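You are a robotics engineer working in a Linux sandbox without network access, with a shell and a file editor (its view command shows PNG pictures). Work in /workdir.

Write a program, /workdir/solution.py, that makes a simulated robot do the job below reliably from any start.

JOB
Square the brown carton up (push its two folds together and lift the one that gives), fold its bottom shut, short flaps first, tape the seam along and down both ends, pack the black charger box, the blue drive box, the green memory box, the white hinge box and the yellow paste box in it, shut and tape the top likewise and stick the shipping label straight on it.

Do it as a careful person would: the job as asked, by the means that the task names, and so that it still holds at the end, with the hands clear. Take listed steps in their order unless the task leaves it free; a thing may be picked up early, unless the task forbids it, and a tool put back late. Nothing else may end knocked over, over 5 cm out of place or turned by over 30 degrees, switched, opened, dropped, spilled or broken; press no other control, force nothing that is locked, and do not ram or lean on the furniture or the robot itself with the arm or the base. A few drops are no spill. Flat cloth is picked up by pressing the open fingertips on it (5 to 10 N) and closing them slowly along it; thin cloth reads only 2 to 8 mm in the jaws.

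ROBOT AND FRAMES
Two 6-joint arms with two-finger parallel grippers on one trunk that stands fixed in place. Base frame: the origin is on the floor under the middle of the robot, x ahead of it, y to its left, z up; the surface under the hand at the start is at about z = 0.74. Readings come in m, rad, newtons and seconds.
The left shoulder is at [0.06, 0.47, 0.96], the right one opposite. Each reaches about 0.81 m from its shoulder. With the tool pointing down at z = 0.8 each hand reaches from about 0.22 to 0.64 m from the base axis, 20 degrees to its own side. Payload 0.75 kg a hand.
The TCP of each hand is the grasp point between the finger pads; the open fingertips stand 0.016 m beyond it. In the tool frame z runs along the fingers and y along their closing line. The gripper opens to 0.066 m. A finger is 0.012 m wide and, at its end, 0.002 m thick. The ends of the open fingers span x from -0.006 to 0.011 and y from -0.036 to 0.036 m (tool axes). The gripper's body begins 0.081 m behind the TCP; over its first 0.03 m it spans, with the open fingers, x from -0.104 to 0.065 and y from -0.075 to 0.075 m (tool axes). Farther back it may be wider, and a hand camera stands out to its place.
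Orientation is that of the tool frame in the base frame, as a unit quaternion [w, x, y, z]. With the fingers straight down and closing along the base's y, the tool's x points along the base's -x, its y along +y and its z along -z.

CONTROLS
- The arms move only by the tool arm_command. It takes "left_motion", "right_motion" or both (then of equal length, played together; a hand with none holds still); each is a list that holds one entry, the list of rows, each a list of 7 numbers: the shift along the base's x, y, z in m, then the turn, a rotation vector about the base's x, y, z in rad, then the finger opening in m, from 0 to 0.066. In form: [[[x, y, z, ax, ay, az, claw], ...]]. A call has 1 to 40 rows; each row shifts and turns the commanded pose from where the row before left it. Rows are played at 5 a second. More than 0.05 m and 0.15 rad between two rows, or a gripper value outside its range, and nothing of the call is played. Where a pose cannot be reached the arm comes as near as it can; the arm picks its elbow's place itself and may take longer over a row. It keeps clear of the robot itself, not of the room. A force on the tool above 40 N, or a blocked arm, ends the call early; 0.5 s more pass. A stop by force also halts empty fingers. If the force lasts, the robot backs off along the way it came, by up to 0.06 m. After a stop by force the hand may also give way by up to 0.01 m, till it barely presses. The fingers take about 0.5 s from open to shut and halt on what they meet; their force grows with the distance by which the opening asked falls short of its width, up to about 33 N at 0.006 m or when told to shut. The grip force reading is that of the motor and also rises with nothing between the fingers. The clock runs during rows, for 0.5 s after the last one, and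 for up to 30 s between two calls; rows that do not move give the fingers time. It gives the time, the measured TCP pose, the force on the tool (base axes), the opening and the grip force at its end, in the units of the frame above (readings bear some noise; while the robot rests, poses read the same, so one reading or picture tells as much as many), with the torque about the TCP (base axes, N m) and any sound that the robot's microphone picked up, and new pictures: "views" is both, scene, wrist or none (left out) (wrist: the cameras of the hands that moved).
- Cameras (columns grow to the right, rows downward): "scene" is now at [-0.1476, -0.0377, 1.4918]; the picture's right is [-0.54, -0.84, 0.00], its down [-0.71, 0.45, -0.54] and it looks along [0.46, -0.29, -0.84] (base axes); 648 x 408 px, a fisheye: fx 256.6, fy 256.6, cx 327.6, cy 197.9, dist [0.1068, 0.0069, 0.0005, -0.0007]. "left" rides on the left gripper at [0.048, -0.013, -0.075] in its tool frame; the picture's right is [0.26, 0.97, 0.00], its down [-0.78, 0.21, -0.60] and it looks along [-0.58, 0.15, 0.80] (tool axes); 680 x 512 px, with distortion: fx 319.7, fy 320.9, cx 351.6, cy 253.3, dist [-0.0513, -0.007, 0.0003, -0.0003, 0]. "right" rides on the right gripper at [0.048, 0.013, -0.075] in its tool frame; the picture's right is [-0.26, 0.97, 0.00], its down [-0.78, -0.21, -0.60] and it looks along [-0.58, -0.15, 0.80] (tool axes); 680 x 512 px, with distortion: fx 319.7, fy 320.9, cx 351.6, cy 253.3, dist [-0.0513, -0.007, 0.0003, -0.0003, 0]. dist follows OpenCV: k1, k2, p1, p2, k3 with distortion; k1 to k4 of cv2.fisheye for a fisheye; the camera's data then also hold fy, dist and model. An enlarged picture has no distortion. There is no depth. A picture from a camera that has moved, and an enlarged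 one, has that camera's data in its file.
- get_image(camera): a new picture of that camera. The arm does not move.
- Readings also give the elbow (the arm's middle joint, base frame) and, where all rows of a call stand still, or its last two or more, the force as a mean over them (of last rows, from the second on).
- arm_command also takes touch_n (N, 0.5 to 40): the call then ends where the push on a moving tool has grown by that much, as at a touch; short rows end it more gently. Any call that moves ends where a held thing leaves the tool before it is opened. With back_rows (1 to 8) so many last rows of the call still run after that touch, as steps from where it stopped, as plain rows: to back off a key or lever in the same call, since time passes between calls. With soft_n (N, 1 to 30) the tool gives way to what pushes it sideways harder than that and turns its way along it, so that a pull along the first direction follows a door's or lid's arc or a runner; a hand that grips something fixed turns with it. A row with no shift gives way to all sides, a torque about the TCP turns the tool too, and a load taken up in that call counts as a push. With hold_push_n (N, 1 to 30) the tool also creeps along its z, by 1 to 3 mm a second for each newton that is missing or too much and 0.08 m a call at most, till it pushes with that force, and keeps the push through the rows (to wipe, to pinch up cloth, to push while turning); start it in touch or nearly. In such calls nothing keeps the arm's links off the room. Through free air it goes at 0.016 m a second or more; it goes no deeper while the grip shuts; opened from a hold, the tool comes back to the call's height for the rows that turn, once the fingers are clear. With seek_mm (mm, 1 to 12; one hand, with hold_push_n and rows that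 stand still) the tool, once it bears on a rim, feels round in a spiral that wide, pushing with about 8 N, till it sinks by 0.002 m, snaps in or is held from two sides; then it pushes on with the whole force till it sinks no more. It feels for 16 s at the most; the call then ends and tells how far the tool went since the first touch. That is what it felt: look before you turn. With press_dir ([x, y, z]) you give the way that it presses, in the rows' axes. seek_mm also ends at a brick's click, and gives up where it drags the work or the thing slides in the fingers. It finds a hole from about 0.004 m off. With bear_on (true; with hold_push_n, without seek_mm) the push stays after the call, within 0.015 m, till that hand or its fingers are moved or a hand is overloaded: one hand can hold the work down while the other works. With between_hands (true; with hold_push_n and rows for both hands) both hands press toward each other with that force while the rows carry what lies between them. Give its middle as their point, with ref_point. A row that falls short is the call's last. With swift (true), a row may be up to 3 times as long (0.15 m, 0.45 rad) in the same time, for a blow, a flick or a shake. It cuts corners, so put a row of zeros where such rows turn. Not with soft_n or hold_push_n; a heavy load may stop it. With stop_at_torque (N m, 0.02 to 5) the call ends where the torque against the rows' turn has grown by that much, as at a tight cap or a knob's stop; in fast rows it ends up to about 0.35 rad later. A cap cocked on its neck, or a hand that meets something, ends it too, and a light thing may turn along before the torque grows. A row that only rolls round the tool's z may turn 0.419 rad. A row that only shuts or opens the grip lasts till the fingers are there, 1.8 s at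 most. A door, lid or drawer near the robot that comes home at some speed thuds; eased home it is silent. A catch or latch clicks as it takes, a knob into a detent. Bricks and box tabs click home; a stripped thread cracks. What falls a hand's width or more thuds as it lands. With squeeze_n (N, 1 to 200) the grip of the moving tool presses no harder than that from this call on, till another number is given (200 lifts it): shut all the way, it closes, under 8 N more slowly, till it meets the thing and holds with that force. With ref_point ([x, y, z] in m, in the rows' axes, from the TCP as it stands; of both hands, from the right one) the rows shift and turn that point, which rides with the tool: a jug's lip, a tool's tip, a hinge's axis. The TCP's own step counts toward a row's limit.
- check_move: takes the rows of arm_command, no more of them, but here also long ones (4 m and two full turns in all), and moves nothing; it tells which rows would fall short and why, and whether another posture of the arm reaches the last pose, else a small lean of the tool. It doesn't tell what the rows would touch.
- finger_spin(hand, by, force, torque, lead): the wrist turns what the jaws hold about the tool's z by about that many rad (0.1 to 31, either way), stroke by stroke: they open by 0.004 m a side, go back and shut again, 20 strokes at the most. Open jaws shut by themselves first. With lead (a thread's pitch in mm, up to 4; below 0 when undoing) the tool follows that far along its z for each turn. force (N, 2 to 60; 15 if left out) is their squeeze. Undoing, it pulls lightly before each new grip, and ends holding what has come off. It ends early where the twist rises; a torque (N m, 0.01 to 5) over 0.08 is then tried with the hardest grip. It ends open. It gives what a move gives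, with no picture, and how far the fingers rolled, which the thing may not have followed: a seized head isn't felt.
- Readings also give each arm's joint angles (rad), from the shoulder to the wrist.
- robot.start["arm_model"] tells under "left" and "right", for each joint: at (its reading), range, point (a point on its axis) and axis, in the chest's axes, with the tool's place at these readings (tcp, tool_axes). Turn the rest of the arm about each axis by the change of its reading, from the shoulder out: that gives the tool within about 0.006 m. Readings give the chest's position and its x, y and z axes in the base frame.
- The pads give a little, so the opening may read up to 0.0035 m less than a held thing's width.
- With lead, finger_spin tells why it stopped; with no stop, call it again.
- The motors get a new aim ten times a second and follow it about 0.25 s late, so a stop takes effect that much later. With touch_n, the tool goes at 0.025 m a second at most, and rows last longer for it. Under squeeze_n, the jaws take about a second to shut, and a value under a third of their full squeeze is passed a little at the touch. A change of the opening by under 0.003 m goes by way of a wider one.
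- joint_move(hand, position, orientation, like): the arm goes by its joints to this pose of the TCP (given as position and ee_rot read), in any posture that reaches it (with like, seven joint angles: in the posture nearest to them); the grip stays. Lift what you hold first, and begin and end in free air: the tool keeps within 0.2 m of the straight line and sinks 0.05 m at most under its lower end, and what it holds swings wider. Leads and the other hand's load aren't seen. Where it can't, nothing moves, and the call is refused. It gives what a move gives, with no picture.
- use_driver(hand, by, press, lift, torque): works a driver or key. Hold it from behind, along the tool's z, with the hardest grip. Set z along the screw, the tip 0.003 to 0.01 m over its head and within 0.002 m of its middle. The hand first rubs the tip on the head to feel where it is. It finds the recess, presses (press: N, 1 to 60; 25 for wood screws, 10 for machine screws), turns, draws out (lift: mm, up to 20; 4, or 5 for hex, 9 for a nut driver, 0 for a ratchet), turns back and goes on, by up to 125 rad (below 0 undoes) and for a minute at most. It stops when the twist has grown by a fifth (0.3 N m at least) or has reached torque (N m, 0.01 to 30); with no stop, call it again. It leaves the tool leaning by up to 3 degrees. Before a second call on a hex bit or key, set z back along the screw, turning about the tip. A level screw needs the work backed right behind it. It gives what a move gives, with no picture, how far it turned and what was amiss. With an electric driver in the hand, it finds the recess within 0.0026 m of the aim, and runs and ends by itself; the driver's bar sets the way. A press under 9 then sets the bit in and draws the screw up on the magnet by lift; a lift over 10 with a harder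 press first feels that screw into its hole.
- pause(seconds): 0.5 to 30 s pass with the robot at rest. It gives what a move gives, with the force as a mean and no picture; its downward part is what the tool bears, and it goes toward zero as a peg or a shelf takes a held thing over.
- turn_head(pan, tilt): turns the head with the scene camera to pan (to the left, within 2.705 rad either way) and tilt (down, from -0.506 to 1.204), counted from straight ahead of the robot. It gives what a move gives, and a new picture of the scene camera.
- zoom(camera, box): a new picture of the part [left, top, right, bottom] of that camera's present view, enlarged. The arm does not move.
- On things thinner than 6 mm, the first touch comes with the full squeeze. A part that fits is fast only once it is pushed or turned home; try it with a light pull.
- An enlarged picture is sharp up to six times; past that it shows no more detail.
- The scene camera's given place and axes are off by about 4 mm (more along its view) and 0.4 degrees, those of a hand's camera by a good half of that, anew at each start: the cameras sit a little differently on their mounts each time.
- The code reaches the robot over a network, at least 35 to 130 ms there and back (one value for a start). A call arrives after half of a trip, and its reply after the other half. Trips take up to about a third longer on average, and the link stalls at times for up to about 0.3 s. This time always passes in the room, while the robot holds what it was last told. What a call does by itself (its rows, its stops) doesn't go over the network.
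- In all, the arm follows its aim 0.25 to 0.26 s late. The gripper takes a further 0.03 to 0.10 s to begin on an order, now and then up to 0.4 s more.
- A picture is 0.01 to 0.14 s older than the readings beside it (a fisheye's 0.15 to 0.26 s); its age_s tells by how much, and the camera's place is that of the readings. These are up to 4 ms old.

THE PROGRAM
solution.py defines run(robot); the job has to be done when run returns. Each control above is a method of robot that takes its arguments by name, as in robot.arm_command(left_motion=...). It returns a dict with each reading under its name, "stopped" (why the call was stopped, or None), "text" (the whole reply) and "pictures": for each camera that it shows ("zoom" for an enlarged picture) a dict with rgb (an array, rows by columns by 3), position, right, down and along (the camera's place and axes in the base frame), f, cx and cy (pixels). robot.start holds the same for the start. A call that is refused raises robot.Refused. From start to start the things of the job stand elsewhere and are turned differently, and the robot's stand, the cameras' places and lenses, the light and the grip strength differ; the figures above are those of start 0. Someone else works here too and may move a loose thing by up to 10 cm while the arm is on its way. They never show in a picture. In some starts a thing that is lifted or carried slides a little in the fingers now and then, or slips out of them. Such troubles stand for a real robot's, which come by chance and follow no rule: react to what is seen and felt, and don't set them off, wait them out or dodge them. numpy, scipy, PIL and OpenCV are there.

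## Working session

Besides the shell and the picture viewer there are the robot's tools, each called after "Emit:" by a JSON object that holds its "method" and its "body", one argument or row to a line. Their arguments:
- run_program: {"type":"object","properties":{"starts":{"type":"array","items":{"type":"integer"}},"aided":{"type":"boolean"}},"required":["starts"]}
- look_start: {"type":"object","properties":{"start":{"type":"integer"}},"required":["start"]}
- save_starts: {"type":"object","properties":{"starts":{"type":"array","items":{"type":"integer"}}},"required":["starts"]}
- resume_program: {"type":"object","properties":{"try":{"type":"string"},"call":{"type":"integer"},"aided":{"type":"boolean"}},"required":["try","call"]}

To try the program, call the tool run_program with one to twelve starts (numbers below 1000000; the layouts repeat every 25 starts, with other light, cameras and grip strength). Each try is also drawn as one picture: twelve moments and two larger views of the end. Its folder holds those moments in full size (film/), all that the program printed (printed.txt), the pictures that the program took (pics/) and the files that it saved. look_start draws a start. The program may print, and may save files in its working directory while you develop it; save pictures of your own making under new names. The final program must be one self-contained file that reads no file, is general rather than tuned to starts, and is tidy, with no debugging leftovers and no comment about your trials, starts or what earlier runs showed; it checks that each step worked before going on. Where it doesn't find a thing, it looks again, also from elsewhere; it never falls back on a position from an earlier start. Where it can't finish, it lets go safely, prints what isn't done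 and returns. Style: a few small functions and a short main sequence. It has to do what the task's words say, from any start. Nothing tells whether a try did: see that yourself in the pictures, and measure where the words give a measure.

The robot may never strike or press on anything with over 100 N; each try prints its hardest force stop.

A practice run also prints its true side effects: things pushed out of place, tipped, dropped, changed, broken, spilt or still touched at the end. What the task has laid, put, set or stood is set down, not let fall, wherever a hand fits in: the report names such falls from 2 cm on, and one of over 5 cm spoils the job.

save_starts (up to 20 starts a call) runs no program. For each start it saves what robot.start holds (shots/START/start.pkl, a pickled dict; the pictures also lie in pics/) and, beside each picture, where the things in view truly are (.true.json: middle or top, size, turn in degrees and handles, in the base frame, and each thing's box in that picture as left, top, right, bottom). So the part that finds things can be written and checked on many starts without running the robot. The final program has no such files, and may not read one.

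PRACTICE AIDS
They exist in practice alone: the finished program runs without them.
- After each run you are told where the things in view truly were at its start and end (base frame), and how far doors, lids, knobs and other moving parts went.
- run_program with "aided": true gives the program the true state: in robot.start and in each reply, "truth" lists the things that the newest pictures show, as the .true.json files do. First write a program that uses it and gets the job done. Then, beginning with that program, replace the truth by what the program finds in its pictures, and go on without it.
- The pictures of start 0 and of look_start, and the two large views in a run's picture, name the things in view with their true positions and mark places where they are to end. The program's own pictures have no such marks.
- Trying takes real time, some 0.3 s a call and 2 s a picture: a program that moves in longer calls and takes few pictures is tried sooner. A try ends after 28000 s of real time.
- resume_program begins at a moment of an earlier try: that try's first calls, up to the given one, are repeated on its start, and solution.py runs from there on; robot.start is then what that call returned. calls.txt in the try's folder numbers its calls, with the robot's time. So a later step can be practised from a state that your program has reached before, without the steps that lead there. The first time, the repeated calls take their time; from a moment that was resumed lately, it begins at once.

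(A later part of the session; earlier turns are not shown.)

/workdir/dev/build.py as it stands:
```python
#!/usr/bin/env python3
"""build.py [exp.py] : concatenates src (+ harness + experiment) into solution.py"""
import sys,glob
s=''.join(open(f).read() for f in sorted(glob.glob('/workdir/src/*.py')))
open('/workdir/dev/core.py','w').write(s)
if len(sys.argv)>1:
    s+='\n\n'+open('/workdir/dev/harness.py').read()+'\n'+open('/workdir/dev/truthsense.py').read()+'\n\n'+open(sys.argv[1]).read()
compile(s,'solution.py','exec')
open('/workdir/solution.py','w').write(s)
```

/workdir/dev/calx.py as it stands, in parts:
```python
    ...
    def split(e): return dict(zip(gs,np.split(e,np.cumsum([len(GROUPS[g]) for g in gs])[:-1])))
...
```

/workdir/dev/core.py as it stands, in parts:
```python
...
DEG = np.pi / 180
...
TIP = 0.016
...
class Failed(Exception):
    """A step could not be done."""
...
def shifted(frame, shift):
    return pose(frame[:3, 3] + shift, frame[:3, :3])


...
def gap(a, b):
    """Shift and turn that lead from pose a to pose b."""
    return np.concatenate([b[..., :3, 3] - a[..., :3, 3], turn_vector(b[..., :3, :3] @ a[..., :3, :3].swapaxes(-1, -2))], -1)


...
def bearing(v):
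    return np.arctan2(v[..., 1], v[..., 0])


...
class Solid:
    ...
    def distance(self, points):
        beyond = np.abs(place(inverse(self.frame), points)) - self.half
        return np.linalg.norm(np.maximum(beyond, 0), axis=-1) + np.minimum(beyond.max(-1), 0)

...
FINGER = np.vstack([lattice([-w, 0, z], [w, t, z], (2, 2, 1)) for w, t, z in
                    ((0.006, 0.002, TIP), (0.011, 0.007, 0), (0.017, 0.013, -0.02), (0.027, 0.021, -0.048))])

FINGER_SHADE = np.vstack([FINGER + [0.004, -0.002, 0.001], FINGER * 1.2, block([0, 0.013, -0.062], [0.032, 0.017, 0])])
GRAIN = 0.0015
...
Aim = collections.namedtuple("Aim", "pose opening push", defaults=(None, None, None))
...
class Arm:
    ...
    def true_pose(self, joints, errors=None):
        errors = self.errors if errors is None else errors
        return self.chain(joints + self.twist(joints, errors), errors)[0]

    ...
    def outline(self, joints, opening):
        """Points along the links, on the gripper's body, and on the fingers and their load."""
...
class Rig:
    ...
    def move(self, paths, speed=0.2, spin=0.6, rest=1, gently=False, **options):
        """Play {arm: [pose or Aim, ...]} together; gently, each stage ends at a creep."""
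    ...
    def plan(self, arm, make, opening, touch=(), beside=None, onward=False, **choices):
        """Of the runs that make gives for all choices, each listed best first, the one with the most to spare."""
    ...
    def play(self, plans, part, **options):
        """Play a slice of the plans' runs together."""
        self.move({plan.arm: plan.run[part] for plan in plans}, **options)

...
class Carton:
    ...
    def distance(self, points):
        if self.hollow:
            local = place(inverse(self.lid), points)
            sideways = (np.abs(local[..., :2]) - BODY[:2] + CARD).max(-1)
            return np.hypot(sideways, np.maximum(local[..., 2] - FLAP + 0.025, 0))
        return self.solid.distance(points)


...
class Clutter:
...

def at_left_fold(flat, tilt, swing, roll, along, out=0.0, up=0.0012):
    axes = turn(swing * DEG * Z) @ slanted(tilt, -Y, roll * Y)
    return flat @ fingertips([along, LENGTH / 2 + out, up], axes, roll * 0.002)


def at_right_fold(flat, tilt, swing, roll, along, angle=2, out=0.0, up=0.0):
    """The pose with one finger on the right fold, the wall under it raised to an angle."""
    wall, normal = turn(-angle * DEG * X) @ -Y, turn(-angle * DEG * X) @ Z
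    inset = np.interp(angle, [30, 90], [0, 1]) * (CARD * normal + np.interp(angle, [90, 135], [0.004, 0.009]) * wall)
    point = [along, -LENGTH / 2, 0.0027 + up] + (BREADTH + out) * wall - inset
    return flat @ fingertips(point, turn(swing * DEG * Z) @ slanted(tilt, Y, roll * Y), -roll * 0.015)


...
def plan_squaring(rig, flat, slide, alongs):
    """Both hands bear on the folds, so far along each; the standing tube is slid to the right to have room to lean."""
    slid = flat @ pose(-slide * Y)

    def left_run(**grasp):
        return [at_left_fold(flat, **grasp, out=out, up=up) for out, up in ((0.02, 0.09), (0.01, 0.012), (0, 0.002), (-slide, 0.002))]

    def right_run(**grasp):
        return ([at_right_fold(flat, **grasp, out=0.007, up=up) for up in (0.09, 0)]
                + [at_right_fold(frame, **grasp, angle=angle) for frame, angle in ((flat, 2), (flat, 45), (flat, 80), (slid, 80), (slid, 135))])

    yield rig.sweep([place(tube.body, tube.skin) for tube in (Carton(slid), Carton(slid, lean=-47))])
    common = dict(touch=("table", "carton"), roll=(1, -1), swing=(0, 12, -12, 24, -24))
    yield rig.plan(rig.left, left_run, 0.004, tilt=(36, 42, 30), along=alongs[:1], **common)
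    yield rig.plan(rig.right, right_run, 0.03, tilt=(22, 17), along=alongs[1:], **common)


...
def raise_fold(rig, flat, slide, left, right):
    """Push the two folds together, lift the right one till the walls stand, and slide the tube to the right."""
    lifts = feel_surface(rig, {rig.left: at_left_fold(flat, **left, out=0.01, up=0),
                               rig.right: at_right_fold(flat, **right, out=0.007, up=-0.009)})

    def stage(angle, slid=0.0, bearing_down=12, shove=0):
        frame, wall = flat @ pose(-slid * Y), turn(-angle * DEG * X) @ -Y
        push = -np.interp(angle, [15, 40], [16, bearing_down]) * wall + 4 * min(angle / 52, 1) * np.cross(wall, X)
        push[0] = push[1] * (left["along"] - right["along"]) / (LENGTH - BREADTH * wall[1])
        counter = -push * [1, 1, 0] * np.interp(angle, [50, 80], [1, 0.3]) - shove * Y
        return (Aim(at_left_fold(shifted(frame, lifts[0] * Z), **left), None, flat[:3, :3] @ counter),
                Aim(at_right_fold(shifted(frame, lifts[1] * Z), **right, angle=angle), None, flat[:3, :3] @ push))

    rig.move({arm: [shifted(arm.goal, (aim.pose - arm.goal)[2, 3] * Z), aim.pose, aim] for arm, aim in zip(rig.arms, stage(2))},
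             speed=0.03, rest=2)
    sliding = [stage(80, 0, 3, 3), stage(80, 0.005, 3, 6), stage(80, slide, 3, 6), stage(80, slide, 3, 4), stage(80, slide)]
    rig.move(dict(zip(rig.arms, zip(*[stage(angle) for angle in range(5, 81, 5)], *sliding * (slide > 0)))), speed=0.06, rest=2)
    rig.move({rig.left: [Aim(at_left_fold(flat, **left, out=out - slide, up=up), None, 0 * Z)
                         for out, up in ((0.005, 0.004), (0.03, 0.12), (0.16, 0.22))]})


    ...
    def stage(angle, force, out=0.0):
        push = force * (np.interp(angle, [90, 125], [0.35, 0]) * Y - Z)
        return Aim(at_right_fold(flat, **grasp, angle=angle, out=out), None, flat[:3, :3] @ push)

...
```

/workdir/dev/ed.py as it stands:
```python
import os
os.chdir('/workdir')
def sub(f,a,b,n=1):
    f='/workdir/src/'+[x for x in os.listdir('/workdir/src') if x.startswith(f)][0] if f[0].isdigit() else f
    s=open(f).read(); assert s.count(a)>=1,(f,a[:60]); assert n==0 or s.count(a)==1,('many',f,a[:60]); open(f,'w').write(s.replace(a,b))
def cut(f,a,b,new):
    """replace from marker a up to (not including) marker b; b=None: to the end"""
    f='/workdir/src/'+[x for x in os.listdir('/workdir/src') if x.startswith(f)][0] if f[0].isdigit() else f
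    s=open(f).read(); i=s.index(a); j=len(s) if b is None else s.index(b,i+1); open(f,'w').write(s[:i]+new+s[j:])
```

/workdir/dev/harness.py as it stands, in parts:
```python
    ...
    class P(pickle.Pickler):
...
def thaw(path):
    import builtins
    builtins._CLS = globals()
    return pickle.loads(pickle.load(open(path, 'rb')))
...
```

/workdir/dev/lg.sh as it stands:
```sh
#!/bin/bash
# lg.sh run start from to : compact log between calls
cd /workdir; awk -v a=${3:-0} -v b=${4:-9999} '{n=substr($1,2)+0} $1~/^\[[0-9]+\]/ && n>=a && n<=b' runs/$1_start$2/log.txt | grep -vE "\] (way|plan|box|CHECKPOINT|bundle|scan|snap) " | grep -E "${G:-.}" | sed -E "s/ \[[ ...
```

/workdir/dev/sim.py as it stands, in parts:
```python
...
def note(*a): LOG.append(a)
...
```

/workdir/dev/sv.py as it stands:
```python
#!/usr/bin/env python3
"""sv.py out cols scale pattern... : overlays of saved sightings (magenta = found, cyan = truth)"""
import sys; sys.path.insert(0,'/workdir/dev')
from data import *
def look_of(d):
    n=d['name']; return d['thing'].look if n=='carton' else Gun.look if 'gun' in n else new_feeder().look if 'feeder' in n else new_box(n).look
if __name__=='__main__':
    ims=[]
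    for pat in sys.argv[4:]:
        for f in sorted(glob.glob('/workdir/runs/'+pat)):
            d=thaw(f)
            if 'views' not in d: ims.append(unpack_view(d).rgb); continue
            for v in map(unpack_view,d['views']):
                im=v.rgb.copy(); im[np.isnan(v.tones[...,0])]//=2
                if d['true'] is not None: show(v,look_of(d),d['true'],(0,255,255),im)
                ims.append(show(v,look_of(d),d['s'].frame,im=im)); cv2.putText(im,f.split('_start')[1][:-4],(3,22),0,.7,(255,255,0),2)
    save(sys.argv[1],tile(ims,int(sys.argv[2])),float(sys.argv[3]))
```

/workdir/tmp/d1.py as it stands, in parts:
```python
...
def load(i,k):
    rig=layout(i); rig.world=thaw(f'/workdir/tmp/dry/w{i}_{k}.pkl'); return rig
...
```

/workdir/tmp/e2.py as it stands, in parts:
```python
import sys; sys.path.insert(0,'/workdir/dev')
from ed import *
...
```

View /workdir/tmp/a.png

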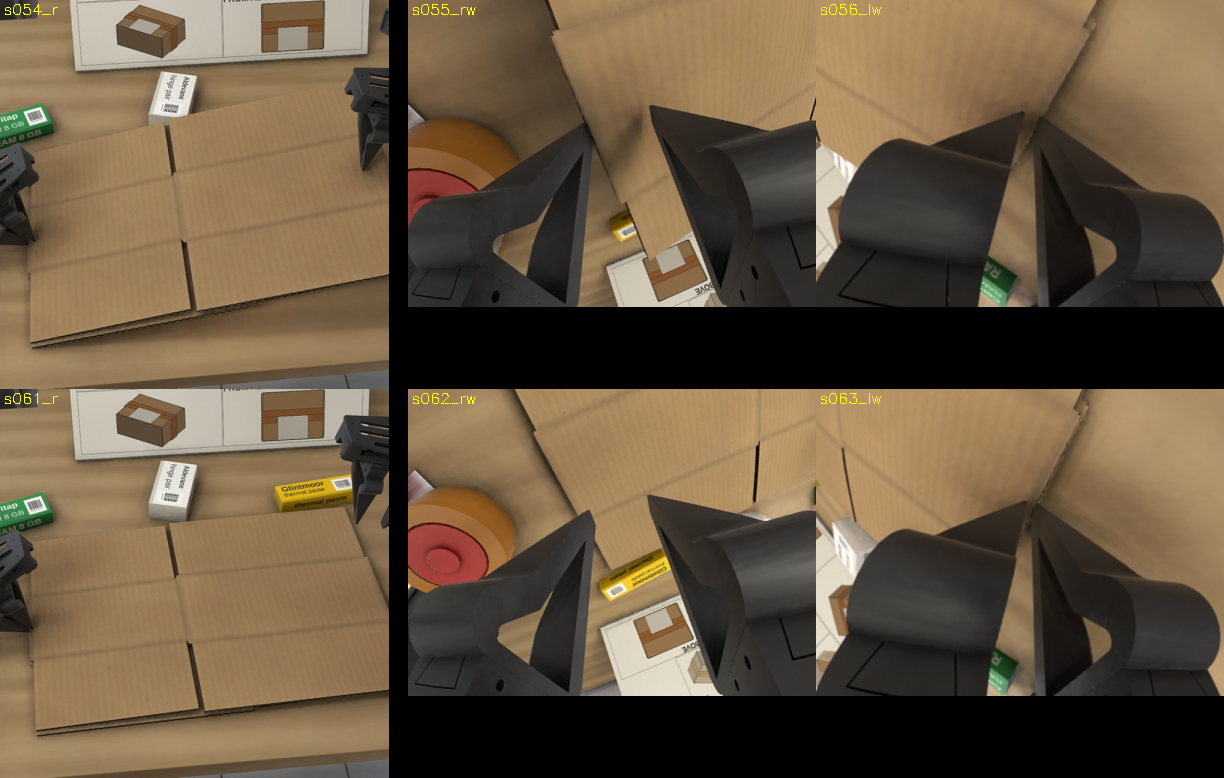

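```bash
cd /workdir; cat > tmp/e3.py <<'E'
import sys; sys.path.insert(0,'/workdir/dev')
from ed import *
sub('60',"out=0.0, up=0.0012):","out=0.0, up=0.0):")
sub('60',"rig.plan(rig.left, left_run, 0.004,","rig.plan(rig.left, left_run, 0.0,")
sub('60',"at_left_fold(flat, **left, out=0.01, up=0)","at_left_fold(flat, **left, out=0.01)")
sub('60',"[1, 0.3]) - shove * Y\n","[1, 0.3]) - shove * Y - np.interp(angle, [30, 60], [5, 0]) * Z\n")
sub('60',"return (Aim(at_left_fold(shifted(frame, lifts[0] * Z), **left), None,","return (Aim(at_left_fold(shifted(frame, lifts[0] * Z), **left, up=np.interp(angle, [30, 60], [0, 0.002])), None,")
cut('60',"    sliding = [stage(80, 0, 3, 3)","    rig.move({rig.left: [Aim(at_left_fold(flat, **left, out=out - slide",'''    play = lambda stages: rig.move(dict(zip(rig.arms, zip(*stages))), speed=0.06, rest=2)
    play(map(stage, range(5, 36, 5)))
    note("opening", gap(rig.right.goal, rig.right.pose)[:3] @ flat[:3, :3] * 1000)
    if gap(rig.right.pose, rig.right.goal)[:3] @ flat[:3, 1] > 0.013:
        play(map(stage, range(32, 1, -5)))
        raise Failed("the carton comes up flat")
    sliding = [stage(80, 0, 3, 3), stage(80, 0.005, 3, 6), stage(80, slide, 3, 6), stage(80, slide, 3, 4), stage(80, slide)]
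    play([*map(stage, range(40, 81, 5)), *sliding * (slide > 0)])
''')
E
python3 tmp/e3.py; cat tmp/f2.py; python3 tmp/f2.py 071 | cut -c1-170 | head -70
```

```text
import re,glob,sys,numpy as np
for d in sorted(glob.glob('/workdir/runs/%s_start*'%sys.argv[1])):
    L=[l for l in open(d+'/log.txt').read().split('\n') if re.match(r'\[\d+\] (t\d+ |SEE|plan plan_drag)',l)]
    pl=None
    for k,l in enumerate(L):
        if 'plan_drag' in l: pl=l
        m=re.match(r'\[(\d+)\] SEE (\w+) (\w+) \S+ \S+ moved (\S+) (\S+) \S+ (\S+) err (\S+) (\S+)',l)
        if m and m.group(2) in('blue','green','black','white','yellow') and k>3 and all(' t' in x[:8] for x in L[k-3:k]):
            P=[re.search(r'([LR]) p\[([^\]]*)\] e\[([^\]]*)\] r\S+ F\[([^\]]*)\] w(\S+)',x) for x in L[k-2:k]]
            if not all(P): continue
            (a,e,F),(b,_,_)=[[np.array(p.group(j).split(),float) for j in (2,3,4)] for p in P]
            if b[2]-a[2]>.065 or b[2]-a[2]<.03: continue
            sh=np.array([.06,.47 if P[0].group(1)=='L' else -.47]); r=a[:2]-sh; R=np.linalg.norm(r); u=r/R; mv=(b-a)[:2]*1000; miss=np.array([float(m.group(4))-float(m.group(7)),float(m.group(5))-float(m.group(8))])
            print(d.split('t')[-1],m.group(1),m.group(2)[:3],P[0].group(1),'R%.2f'%R,'out%.0f side%.0f'%(mv@u,u[0]*mv[1]-u[1]*mv[0]),'e%d F%d'%(e[2],F[2]),'lag%.0f'%(-miss@mv/np.linalg.norm(mv)),'turn',m.group(6))
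30 51 blu L R0.55 out-204 side-61 e4 F8 lag4 turn 0.1
30 265 blu L R0.35 out112 side-48 e3 F13 lag0 turn 0.6
30 298 gre L R0.67 out-7 side-125 e6 F5 lag-6 turn 1.0
30 338 bla L R0.45 out21 side-193 e4 F10 lag6 turn 9.7
30 366 whi R R0.59 out-6 side63 e5 F8 lag-7 turn 0.7
32 239 blu L R0.49 out85 side-129 e4 F7 lag4 turn 0.7
32 272 gre L R0.68 out-55 side-249 e5 F5 lag-8 turn 0.7
32 307 bla L R0.41 out61 side-107 e4 F12 lag3 turn 89.3
32 334 whi R R0.67 out-106 side25 e8 F3 lag-3 turn 1.4
32 361 yel R R0.62 out-27 side14 e5 F6 lag-0 turn 0.1
33 210 blu L R0.49 out7 side-27 e5 F12 lag-5 turn 0.4
33 317 gre R R0.67 out15 side-24 e8 F8 lag32 turn 3.9
33 326 gre R R0.68 out8 side-59 e9 F9 lag58 turn 0.7
33 335 gre R R0.68 out9 side-60 e9 F9 lag58 turn 1.2
33 344 gre R R0.68 out9 side-60 e8 F9 lag58 turn 1.1
33 353 gre R R0.68 out7 side-59 e9 F6 lag58 turn 0.8
33 362 gre R R0.68 out8 side-58 e8 F7 lag58 turn 0.7
33 371 gre R R0.68 out6 side-58 e22 F20 lag58 turn 1.1
33 380 gre R R0.67 out2 side-59 e24 F15 lag57 turn 0.3
33 389 gre R R0.67 out2 side-59 e25 F14 lag58 turn 0.2
33 398 gre R R0.68 out8 side-57 e9 F9 lag58 turn 0.7
33 407 gre R R0.67 out2 side-59 e25 F14 lag57 turn 0.2
33 416 gre R R0.68 out8 side-57 e10 F7 lag56 turn 0.8
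33 425 gre R R0.67 out-7 side-69 e28 F17 lag67 turn 0.4
33 434 gre R R0.67 out-8 side-69 e27 F16 lag67 turn 0.7
33 443 gre R R0.67 out-8 side-70 e27 F16 lag66 turn 0.4
33 452 gre R R0.67 out-8 side-67 e26 F15 lag67 turn 0.7
33 461 gre R R0.67 out-8 side-70 e26 F17 lag66 turn 0.4
33 470 gre R R0.67 out-8 side-71 e26 F17 lag67 turn 1.0
33 479 gre R R0.67 out-8 side-70 e26 F16 lag67 turn 0.7
33 488 gre R R0.67 out-6 side-69 e26 F17 lag66 turn 0.5
33 497 gre R R0.67 out-8 side-70 e26 F17 lag67 turn 1.2
33 506 gre R R0.67 out-5 side-66 e15 F8 lag10 turn 25.9
33 515 gre R R0.67 out39 side-45 e6 F6 lag3 turn 0.2
33 524 gre R R0.71 out-145 side-159 e7 F5 lag-17 turn 1.2
33 576 bla L R0.48 out1 side-23 e5 F12 lag3 turn 0.2
36 71 bla L R0.39 out-42 side-14 e4 F14 lag4 turn 4.7
36 111 gre L R0.67 out16 side10 e6 F6 lag-2 turn 0.2
36 418 gre L R0.71 out-152 side-199 e8 F4 lag226 turn 69.7
37 71 bla L R0.41 out-31 side16 e5 F14 lag6 turn 2.6
37 293 gre R R0.68 out-96 side25 e6 F3 lag-5 turn 0.1
37 328 bla L R0.38 out94 side-96 e5 F19 lag3 turn 6.1
37 354 whi L R0.62 out-86 side-192 e4 F7 lag1 turn 5.2
37 364 whi L R0.56 out13 side-11 e5 F10 lag-2 turn 0.4
39 240 blu L R0.38 out33 side-107 e3 F12 lag0 turn 0.5
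39 273 gre L R0.64 out-106 side93 e4 F6 lag-7 turn 1.0
39 325 bla L R0.29 out160 side-62 e3 F15 lag12 turn 15.5
39 351 whi L R0.65 out-47 side-141 e5 F5 lag-9 turn 0.4
44 262 blu L R0.41 out77 side-239 e4 F12 lag-4 turn 0.1
44 295 gre L R0.66 out-67 side-228 e5 F6 lag-10 turn 0.4
44 333 bla L R0.36 out116 side-100 e4 F18 lag2 turn 3.6
44 359 whi R R0.69 out-112 side12 e7 F5 lag-3 turn 0.0
44 385 yel R R0.61 out-22 side10 e4 F5 lag25 turn 0.0
44 394 yel R R0.61 out-24 side8 e4 F6 lag0 turn 0.2
45 228 blu L R0.49 out72 side-68 e4 F9 lag0 turn 0.1
45 261 gre L R0.69 out-27 side-186 e5 F2 lag-8 turn 0.6
45 299 bla L R0.38 out32 side-84 e4 F12 lag3 turn 0.3
45 325 whi R R0.68 out-89 side-15 e7 F6 lag-4 turn 0.5
46 362 blu L R0.46 out140 side-193 e4 F9 lag-2 turn 0.5
47 251 blu L R0.46 out68 side-206 e4 F10 lag-1 turn 0.6
47 284 gre R R0.67 out-102 side2 e5 F3 lag-1 turn 0.5
47 318 bla L R0.41 out69 side-73 e5 F14 lag13 turn 16.0
48 238 blu L R0.46 out5 side-54 e5 F11 lag-4 turn 0.9
48 271 gre L R0.64 out18 side100 e4 F7 lag-14 turn 2.0
49 51 whi R R0.56 out19 side-7 e5 F8 lag0 turn 0.7
49 60 yel R R0.53 out26 side-87 e4 F7 lag-9 turn 0.6
49 279 blu L R0.48 out71 side-63 e5 F11 lag0 turn 0.2
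49 312 gre R R0.67 out-75 side-17 e6 F5 lag-4 turn 0.0
49 351 bla L R0.42 out16 side42 e0 F2 lag41 turn 0.3
49 361 bla L R0.49 out11 side43 e3 F10 lag3 turn 8.9
```

```bash
cd /workdir; G='.' W=190 dev/lg.sh 071 33 308 327; grep -E "^\[(308|309|310|311|318|319|320)\] plan plan_drag" runs/071_start33/log.txt | tail -2 | cut -c1-200; python3 dev/sv.py a 4 0.55 '071_start33/31[0-9]_see*green*' '071_start36/41[0-9]_see*green*' '071_start44/38[0-9]_see*yellow*' '071_start32/30[0-9]_see*black*'
```

```text
[308] t836 L p[.344 .498 1.117] e[-2 0 0] F[1 0 0] w65.7 R p[.466 -.294 1.218] e[-2 0 -2] F[-3 -1 -1] w65.9 
[309] t840 R p[.346 -.501 1.117] e[1 1 -1] F[-2 0 -3] w65.9 
[310] SEE carton h .11 .46 moved 1 -4 0 .8 err 1 2 0 1.8 lean .0 {rtf: .2, ftf: .3, btf: .5, rw: 87.9, ltf: -.1, rbf: 89.9}
[311] SEE green h .20 .56 moved -1 -1 0 .1 err 2 0 0 .5
[312] t850 R p[.563 -.039 .82 ] e[-2 2 0] F[-6 -4 2] w26.1 
[313] SEE green r .36 .67 moved -1 2 0 .4 err 1 2 0 .9
[314] t852 R p[.565 -.039 .78 ] e[0 0 1] F[-4 -2 1] w26.1 
[315] t854 R p[.566 -.038 .777] e[2 1 8] F[-8 -7 8] w26.5 
[316] t857 R p[.593 -.046 .826] e[4 -4 1] F[7 3 -3] w25.7 
[317] SEE green r .27 .63 moved -30 7 0 3.9 err 1 0 0 1.6
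[318] t862 R p[.345 -.502 1.118] e[0 0 0] F[3 0 2] w65.7 
[319] SEE carton h .11 .46 moved 0 -0 0 .0 err 1 2 0 1.9 lean .0 {rtf: .2, ftf: .3, btf: .5, rw: 87.9, ltf: -.1, rbf: 89.9}
[320] SEE green h .16 .53 moved 0 -1 0 1.4 err 1 -0 0 .2
[321] t873 R p[.567 -.022 .82 ] e[-2 3 1] F[-6 -4 2] w26.1 
[322] SEE green r .22 .51 moved -1 0 0 .9 err 1 0 0 1.1
[323] t876 R p[.571 -.026 .782] e[3 -1 4] F[-4 -4 3] w26.0 
[324] t878 R p[.571 -.025 .777] e[3 -1 9] F[-10 -8 9] w26.0 
[325] t881 R p[.616 -.064 .826] e[2 -3 1] F[6 2 -3] w26.1 
[326] SEE green r .22 .54 moved -45 36 0 .7 err 1 1 0 .9
[327] t887 R p[.346 -.502 1.117] e[1 0 0] F[2 0 2] w65.8 
[320] plan plan_drag.<locals>.run left -1.3321 {'point': array([-0.025,  0.   ,  0.009]), 'extra': 15, 'swing': 0}
[320] plan plan_drag.<locals>.run right 0.4511 {'point': array([-0.025,  0.   ,  0.009]), 'extra': 5, 'swing': 18}
```

View /workdir/tmp/a.png

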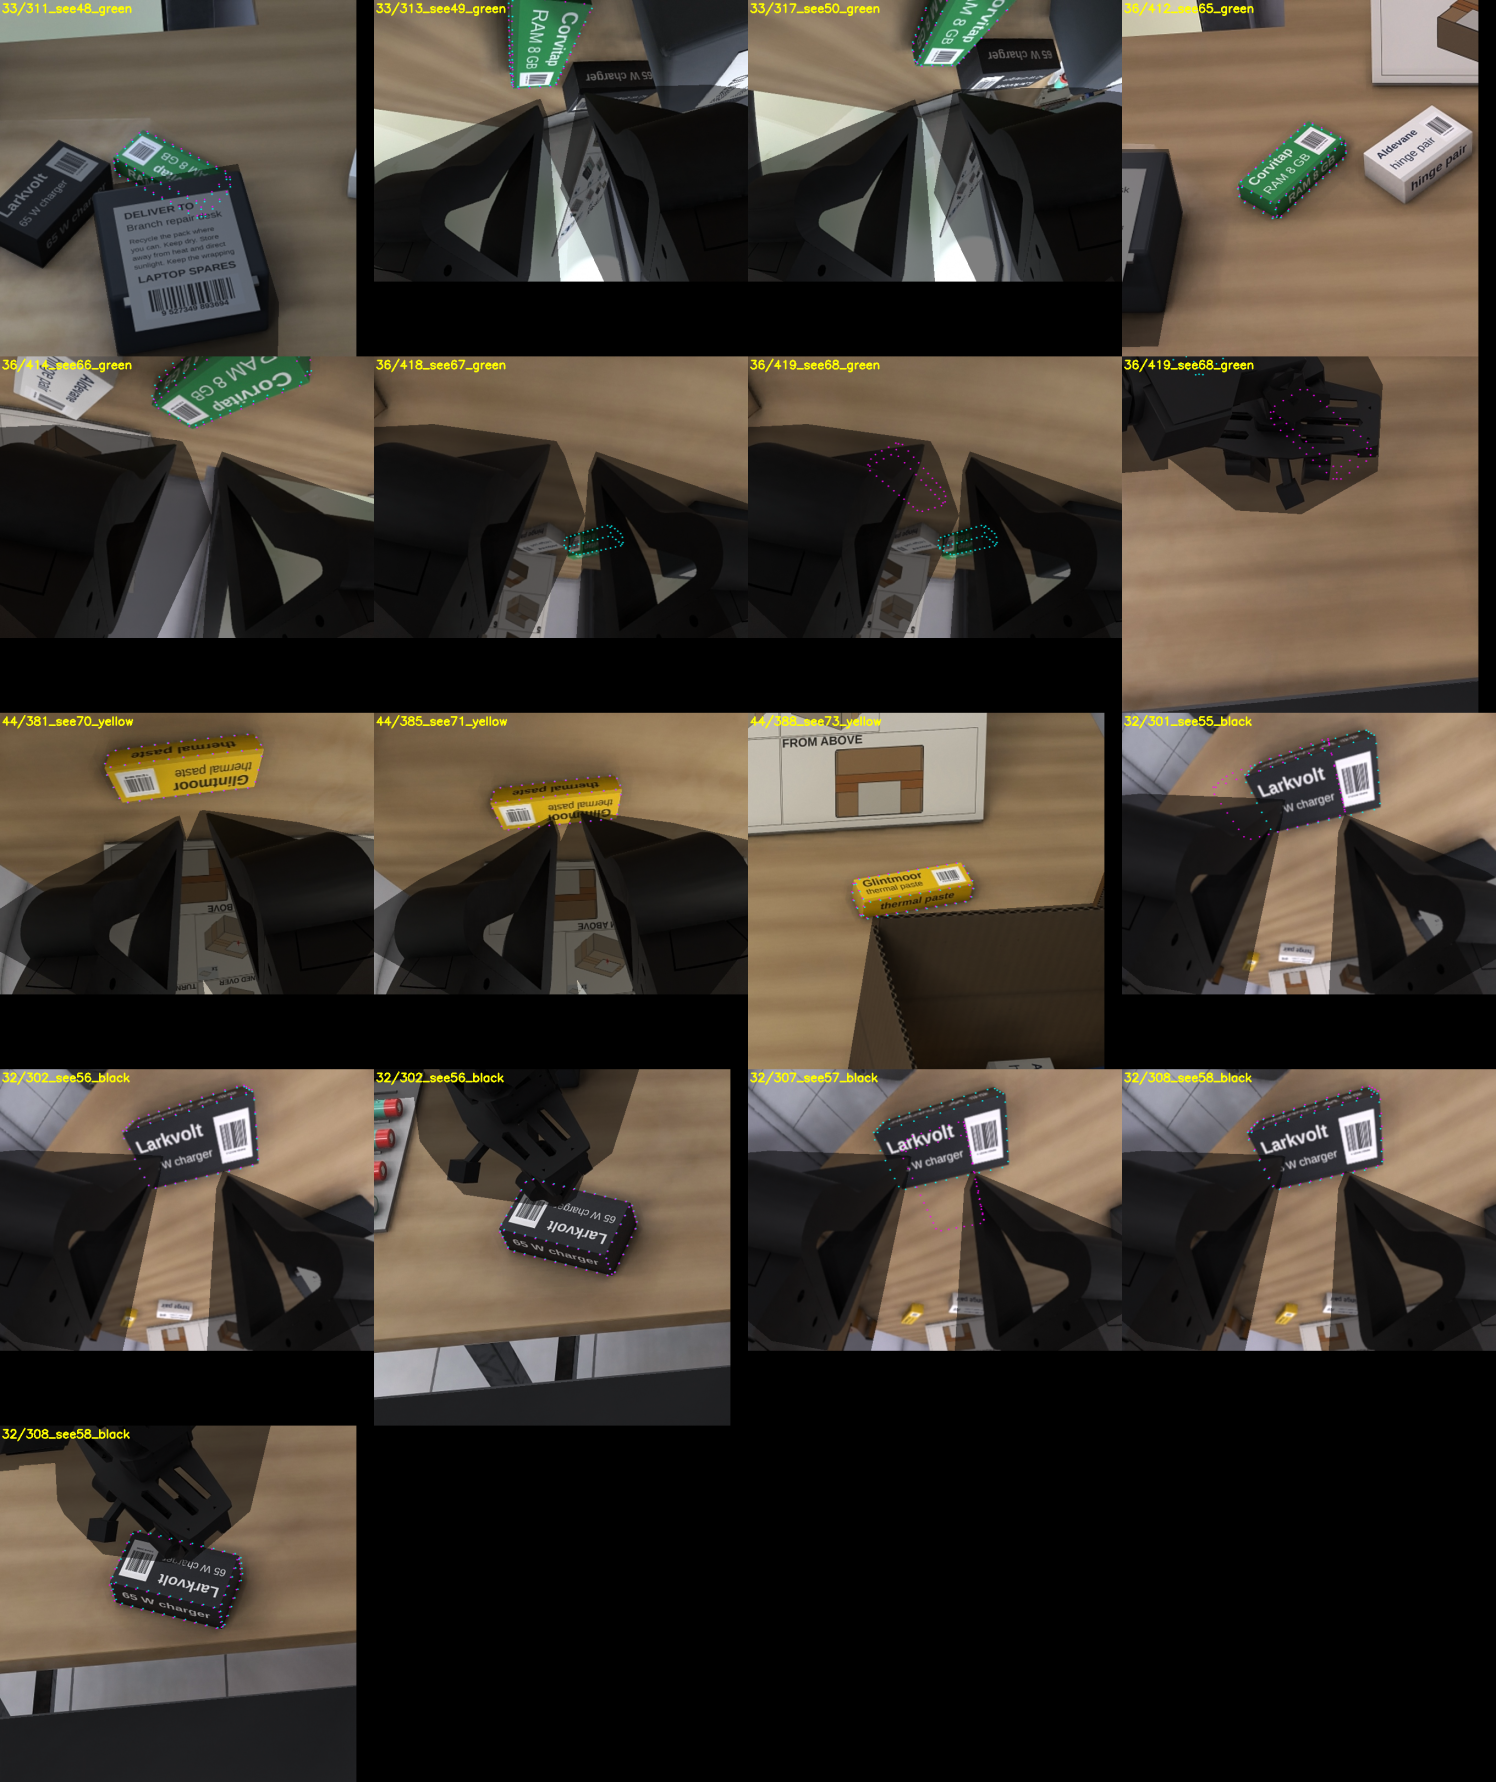

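```bash
cd /workdir; python3 dev/build.py; cat > tmp/g1.py <<'E'
import sys; sys.path.insert(0,'/workdir/dev')
from data import *
def raws(D):
    out={}; f=open(D+'/raw.pkl','rb')
    while True:
        try: r=pickle.load(f)
        except EOFError: return out
        out[r[0][0]]=r
if __name__=='__main__':
    D='/workdir/runs/071_start'+sys.argv[1]; R=raws(D); cks=sorted(int(f.split('_')[-1][:-4]) for f in glob.glob(D+'/ck_*'))
    for c in map(int,sys.argv[3:]):
        rig=thaw(D+'/ck_%d.pkl'%max(k for k in cks if k<=c)); k=int(sys.argv[2]=='R'); arm=rig.arms[k]; q=R[c][k][4]
        links,body,ends=arm.outline(q,.026); P=arm.true_pose(q)
        print(c,np.round(P[:3,3],3),'tilt',np.round(np.arccos(-P[2,2])/DEG),{n:(round(1000*(s.distance(links).min()-.04)),round(1000*s.distance(body).min()),round(1000*s.distance(ends).min())) for n,s in rig.world.items() if min(s.distance(links).min()-.04,s.distance(body).min(),s.distance(ends).min())<.03})
    print({n:np.round(np.r_[s.frame[:2,3],bearing(s.frame[:3,0])/DEG],3) for n,s in rig.world.items() if hasattr(s,'frame') and n not in('table','trunk','mast')})
E
python3 tmp/g1.py 33 R 315 324 369 423; python3 - <<'E'
import json
for t in json.load(open('/workdir/shots/8/pics/000_scene.true.json'))['things']:
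    if 'label' in t['name'] or 'green' in t['name']: print(t['name'],t['centre'],t['yaw'],t['size'])
E
```

```text
315 [ 0.566 -0.038  0.777] tilt 47.0 {'table': (135, 42, 22), 'carton': (17, 108, 177), 'label feeder': (112, 18, 10), 'green memory box': (160, 74, 3)}
324 [ 0.571 -0.025  0.777] tilt 51.0 {'table': (125, 36, 23), 'carton': (9, 112, 189), 'label feeder': (103, 13, 5), 'green memory box': (150, 61, 4)}
369 [ 0.573 -0.027  0.791] tilt 52.0 {'carton': (17, 112, 189), 'label feeder': (112, 14, 7), 'green memory box': (160, 69, 17)}
423 [ 0.568 -0.03   0.799] tilt 38.0 {'label feeder': (124, 28, 6), 'green memory box': (180, 89, 23)}
{'carton': array([ 0.301, -0.33 , -0.07 ]), 'label feeder': array([ 0.448, -0.013,  6.503]), 'green memory box': array([ 0.585, -0.01 , 49.321]), 'yellow paste box': array([ 0.586, -0.418, 21.94 ]), 'white hinge box': array([ 0.558, -0.209, 70.152]), 'wall': array([ 0.5  , -1.361,  0.   ]), 'tape gun': array([ 0.448, -0.609, -3.47 ]), 'black charger box': array([  0.552,   0.093, -37.531])}
green memory box [0.582, -0.011, 0.749] 49.0 [0.095, 0.042, 0.019]
shipping label [0.432, -0.015, 0.815] -84.0 [0.091, 0.12, 0.0]
label feeder [0.454, -0.013, 0.777] -84.0 [0.12, 0.118, 0.075]
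```

```bash
cd /workdir; cat > tmp/e4.py <<'E'
import sys; sys.path.insert(0,'/workdir/dev')
from ed import *
sub('20',"((0.006, 0.002, TIP), (0.011, 0.007, 0), (0.017, 0.013, -0.02), (0.027, 0.021, -0.048))])",
 "((0.006, 0.002, TIP), (0.011, 0.007, 0), (0.017, 0.013, -0.02), (0.022, 0.017, -0.034), (0.027, 0.021, -0.048),\n                     (0.03, 0.024, -0.063))])")
sub('20',"FINGER_SHADE = np.vstack([FINGER + [0.004, -0.002, 0.001], FINGER * 1.2,","FINGER_SHADE = np.vstack([FINGER[:-4] + [0.004, -0.002, 0.001], FINGER[:-4] * 1.2,")
E
python3 tmp/e4.py; python3 dev/build.py; G='.' W=190 dev/lg.sh 071 48 262 279 | cut -c1-170; python3 tmp/g1.py 48 L 276 284; cat tmp/d1.py
```

```text
[262] STEP 9 pack the green memory box
[263] t662 R p[.344 -.497 1.116] e[-1 2 -1] F[-3 0 -3] w65.7 
[264] SEE carton h .12 .49 moved -0 -7 0 .2 err -0 -0 0 1.2 lean .0 {rtf: -.0, ftf: .6, btf: .7, rw: 88.0, ltf: -.0}
[265] SEE green h .32 .59 moved -0 -1 0 .7 err 0 -1 0 .8
[266] t697 L p[.597 .12 .824] e[-2 -2 0] F[-6 3 1] w25.7 
[267] SEE green l .43 .70 moved 1 -0 0 .5 err 1 -1 0 .3
[268] t699 L p[.596 .12 .782] e[-4 -1 -1] F[-2 1 2] w25.7 
[269] t701 L p[.597 .12 .777] e[-3 -2 4] F[-7 4 7] w25.7 
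[270] t706 L p[.667 .194 .826] e[3 4 1] F[2 0 -3] w25.7 
[271] SEE green l .41 .69 moved 9 11 0 2.0 err 1 -1 0 .2
[272] t711 L p[.346 .497 1.115] e[-1 -1 0] F[2 0 2] w65.7 
[273] SEE carton h .12 .49 moved -0 0 0 .1 err -0 -0 0 1.0 lean .0 {rtf: -.0, ftf: .6, btf: .7, rw: 88.0, ltf: -.0}
[274] SEE green h .50 .72 moved -1 0 0 .2 err 0 -1 0 .0
[275] t717 L p[.698 .247 .97 ] e[29 48 148] F[1 -1 5] w25.4 stopped in row 18 (left hand): the force on the tool passed its limit at 44 N (the readings are from after the
[276] t718 L p[.698 .247 .972] e[1 0 2] F[3 -1 1] w25.4 R p[.346 -.498 1.119] e[1 1 2] F[-1 0 1] w65.7 
[276] TROUBLE a move was cut short (stopped in row 18 (left hand): the force on the tool passed its limit at 44 N (the readings are from after the stop); the commanded po
[277] t719 L p[.698 .247 .972] e[0 0 0] F[-2 1 1] w25.4 R p[.346 -.498 1.119] e[1 1 2] F[0 0 0] w65.7 
[278] t720 L p[.699 .247 .973] e[1 0 1] F[4 -1 1] w37.5 
[279] t722 L p[.678 .255 1.021] e[0 0 -1] F[6 -2 0] w37.5 
276 [0.698 0.247 0.972] tilt 48.0 {}
284 [0.707 0.263 1.016] tilt 53.0 {}
{'carton': array([ 0.3  , -0.333, -0.77 ]), 'label feeder': array([0.436, 0.083, 3.686]), 'green memory box': array([ 0.603,  0.118, 48.926]), 'yellow paste box': array([  0.585,  -0.252, -75.819]), 'black charger box': array([ 0.239,  0.143, 53.106]), 'white hinge box': array([ 0.568, -0.109, 72.89 ]), 'wall': array([ 0.5  , -1.271,  0.   ]), 'tape gun': array([ 0.444, -0.544,  6.427])}
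import sys; sys.path.insert(0,'/workdir/dev')
import sim
from sim import *
def load(i,k):
    rig=layout(i); rig.world=thaw(f'/workdir/tmp/dry/w{i}_{k}.pkl'); return rig
def picture(rig,label='',S=330):
    g=lattice([.15,-.8,.755],[.85,.65,.755],(int(.7*S),int(1.45*S),1)); im=np.full((int(.7*S),int(1.45*S),3),235,np.uint8)
    C={'carton':(170,120,70),'blue':(40,60,220),'green':(30,160,50),'black':(0,0,0),'white':(255,255,255),'yellow':(230,210,0),'tape':(220,30,30),'label':(120,120,120),'clutter':(190,190,210),'wall':(150,200,220),'trunk':(90,90,90)}
    for n,s in rig.world.items():
        if n.split()[0] in C: im[(s.distance(g)<=0.001).reshape(im.shape[:2])]=C[n.split()[0]]
    for a in rig.arms: im[(np.abs(reach(a,g)-.6)<.002).reshape(im.shape[:2])]=(200,0,200)
    im[(np.abs(inside_zone(rig,g))<.002).reshape(im.shape[:2])]=(0,150,150)
    im=im[::-1,::-1].copy(); cv2.putText(im,label,(3,14),0,.5,(0,0,0),1); return im
def tally():
    c=collections.Counter((a[1].split('.')[0].replace('plan_',''),a[2][0],a[5].split('@')[0]) for a in LOG if a[0]=='plan' and a[3]<.15); LOG.clear(); return c.most_common(7)
def sheet(ims,cols=2):
    ims=ims+[0*ims[0]]*(-len(ims)%cols); cv2.imwrite('/workdir/tmp/a.png',np.vstack([np.hstack(ims[k:k+cols]) for k in range(0,len(ims),cols)])[...,::-1])
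if __name__=='__main__':
    sheet([picture(load(*map(int,a.split('_'))),a) for a in sys.argv[1:]])
```

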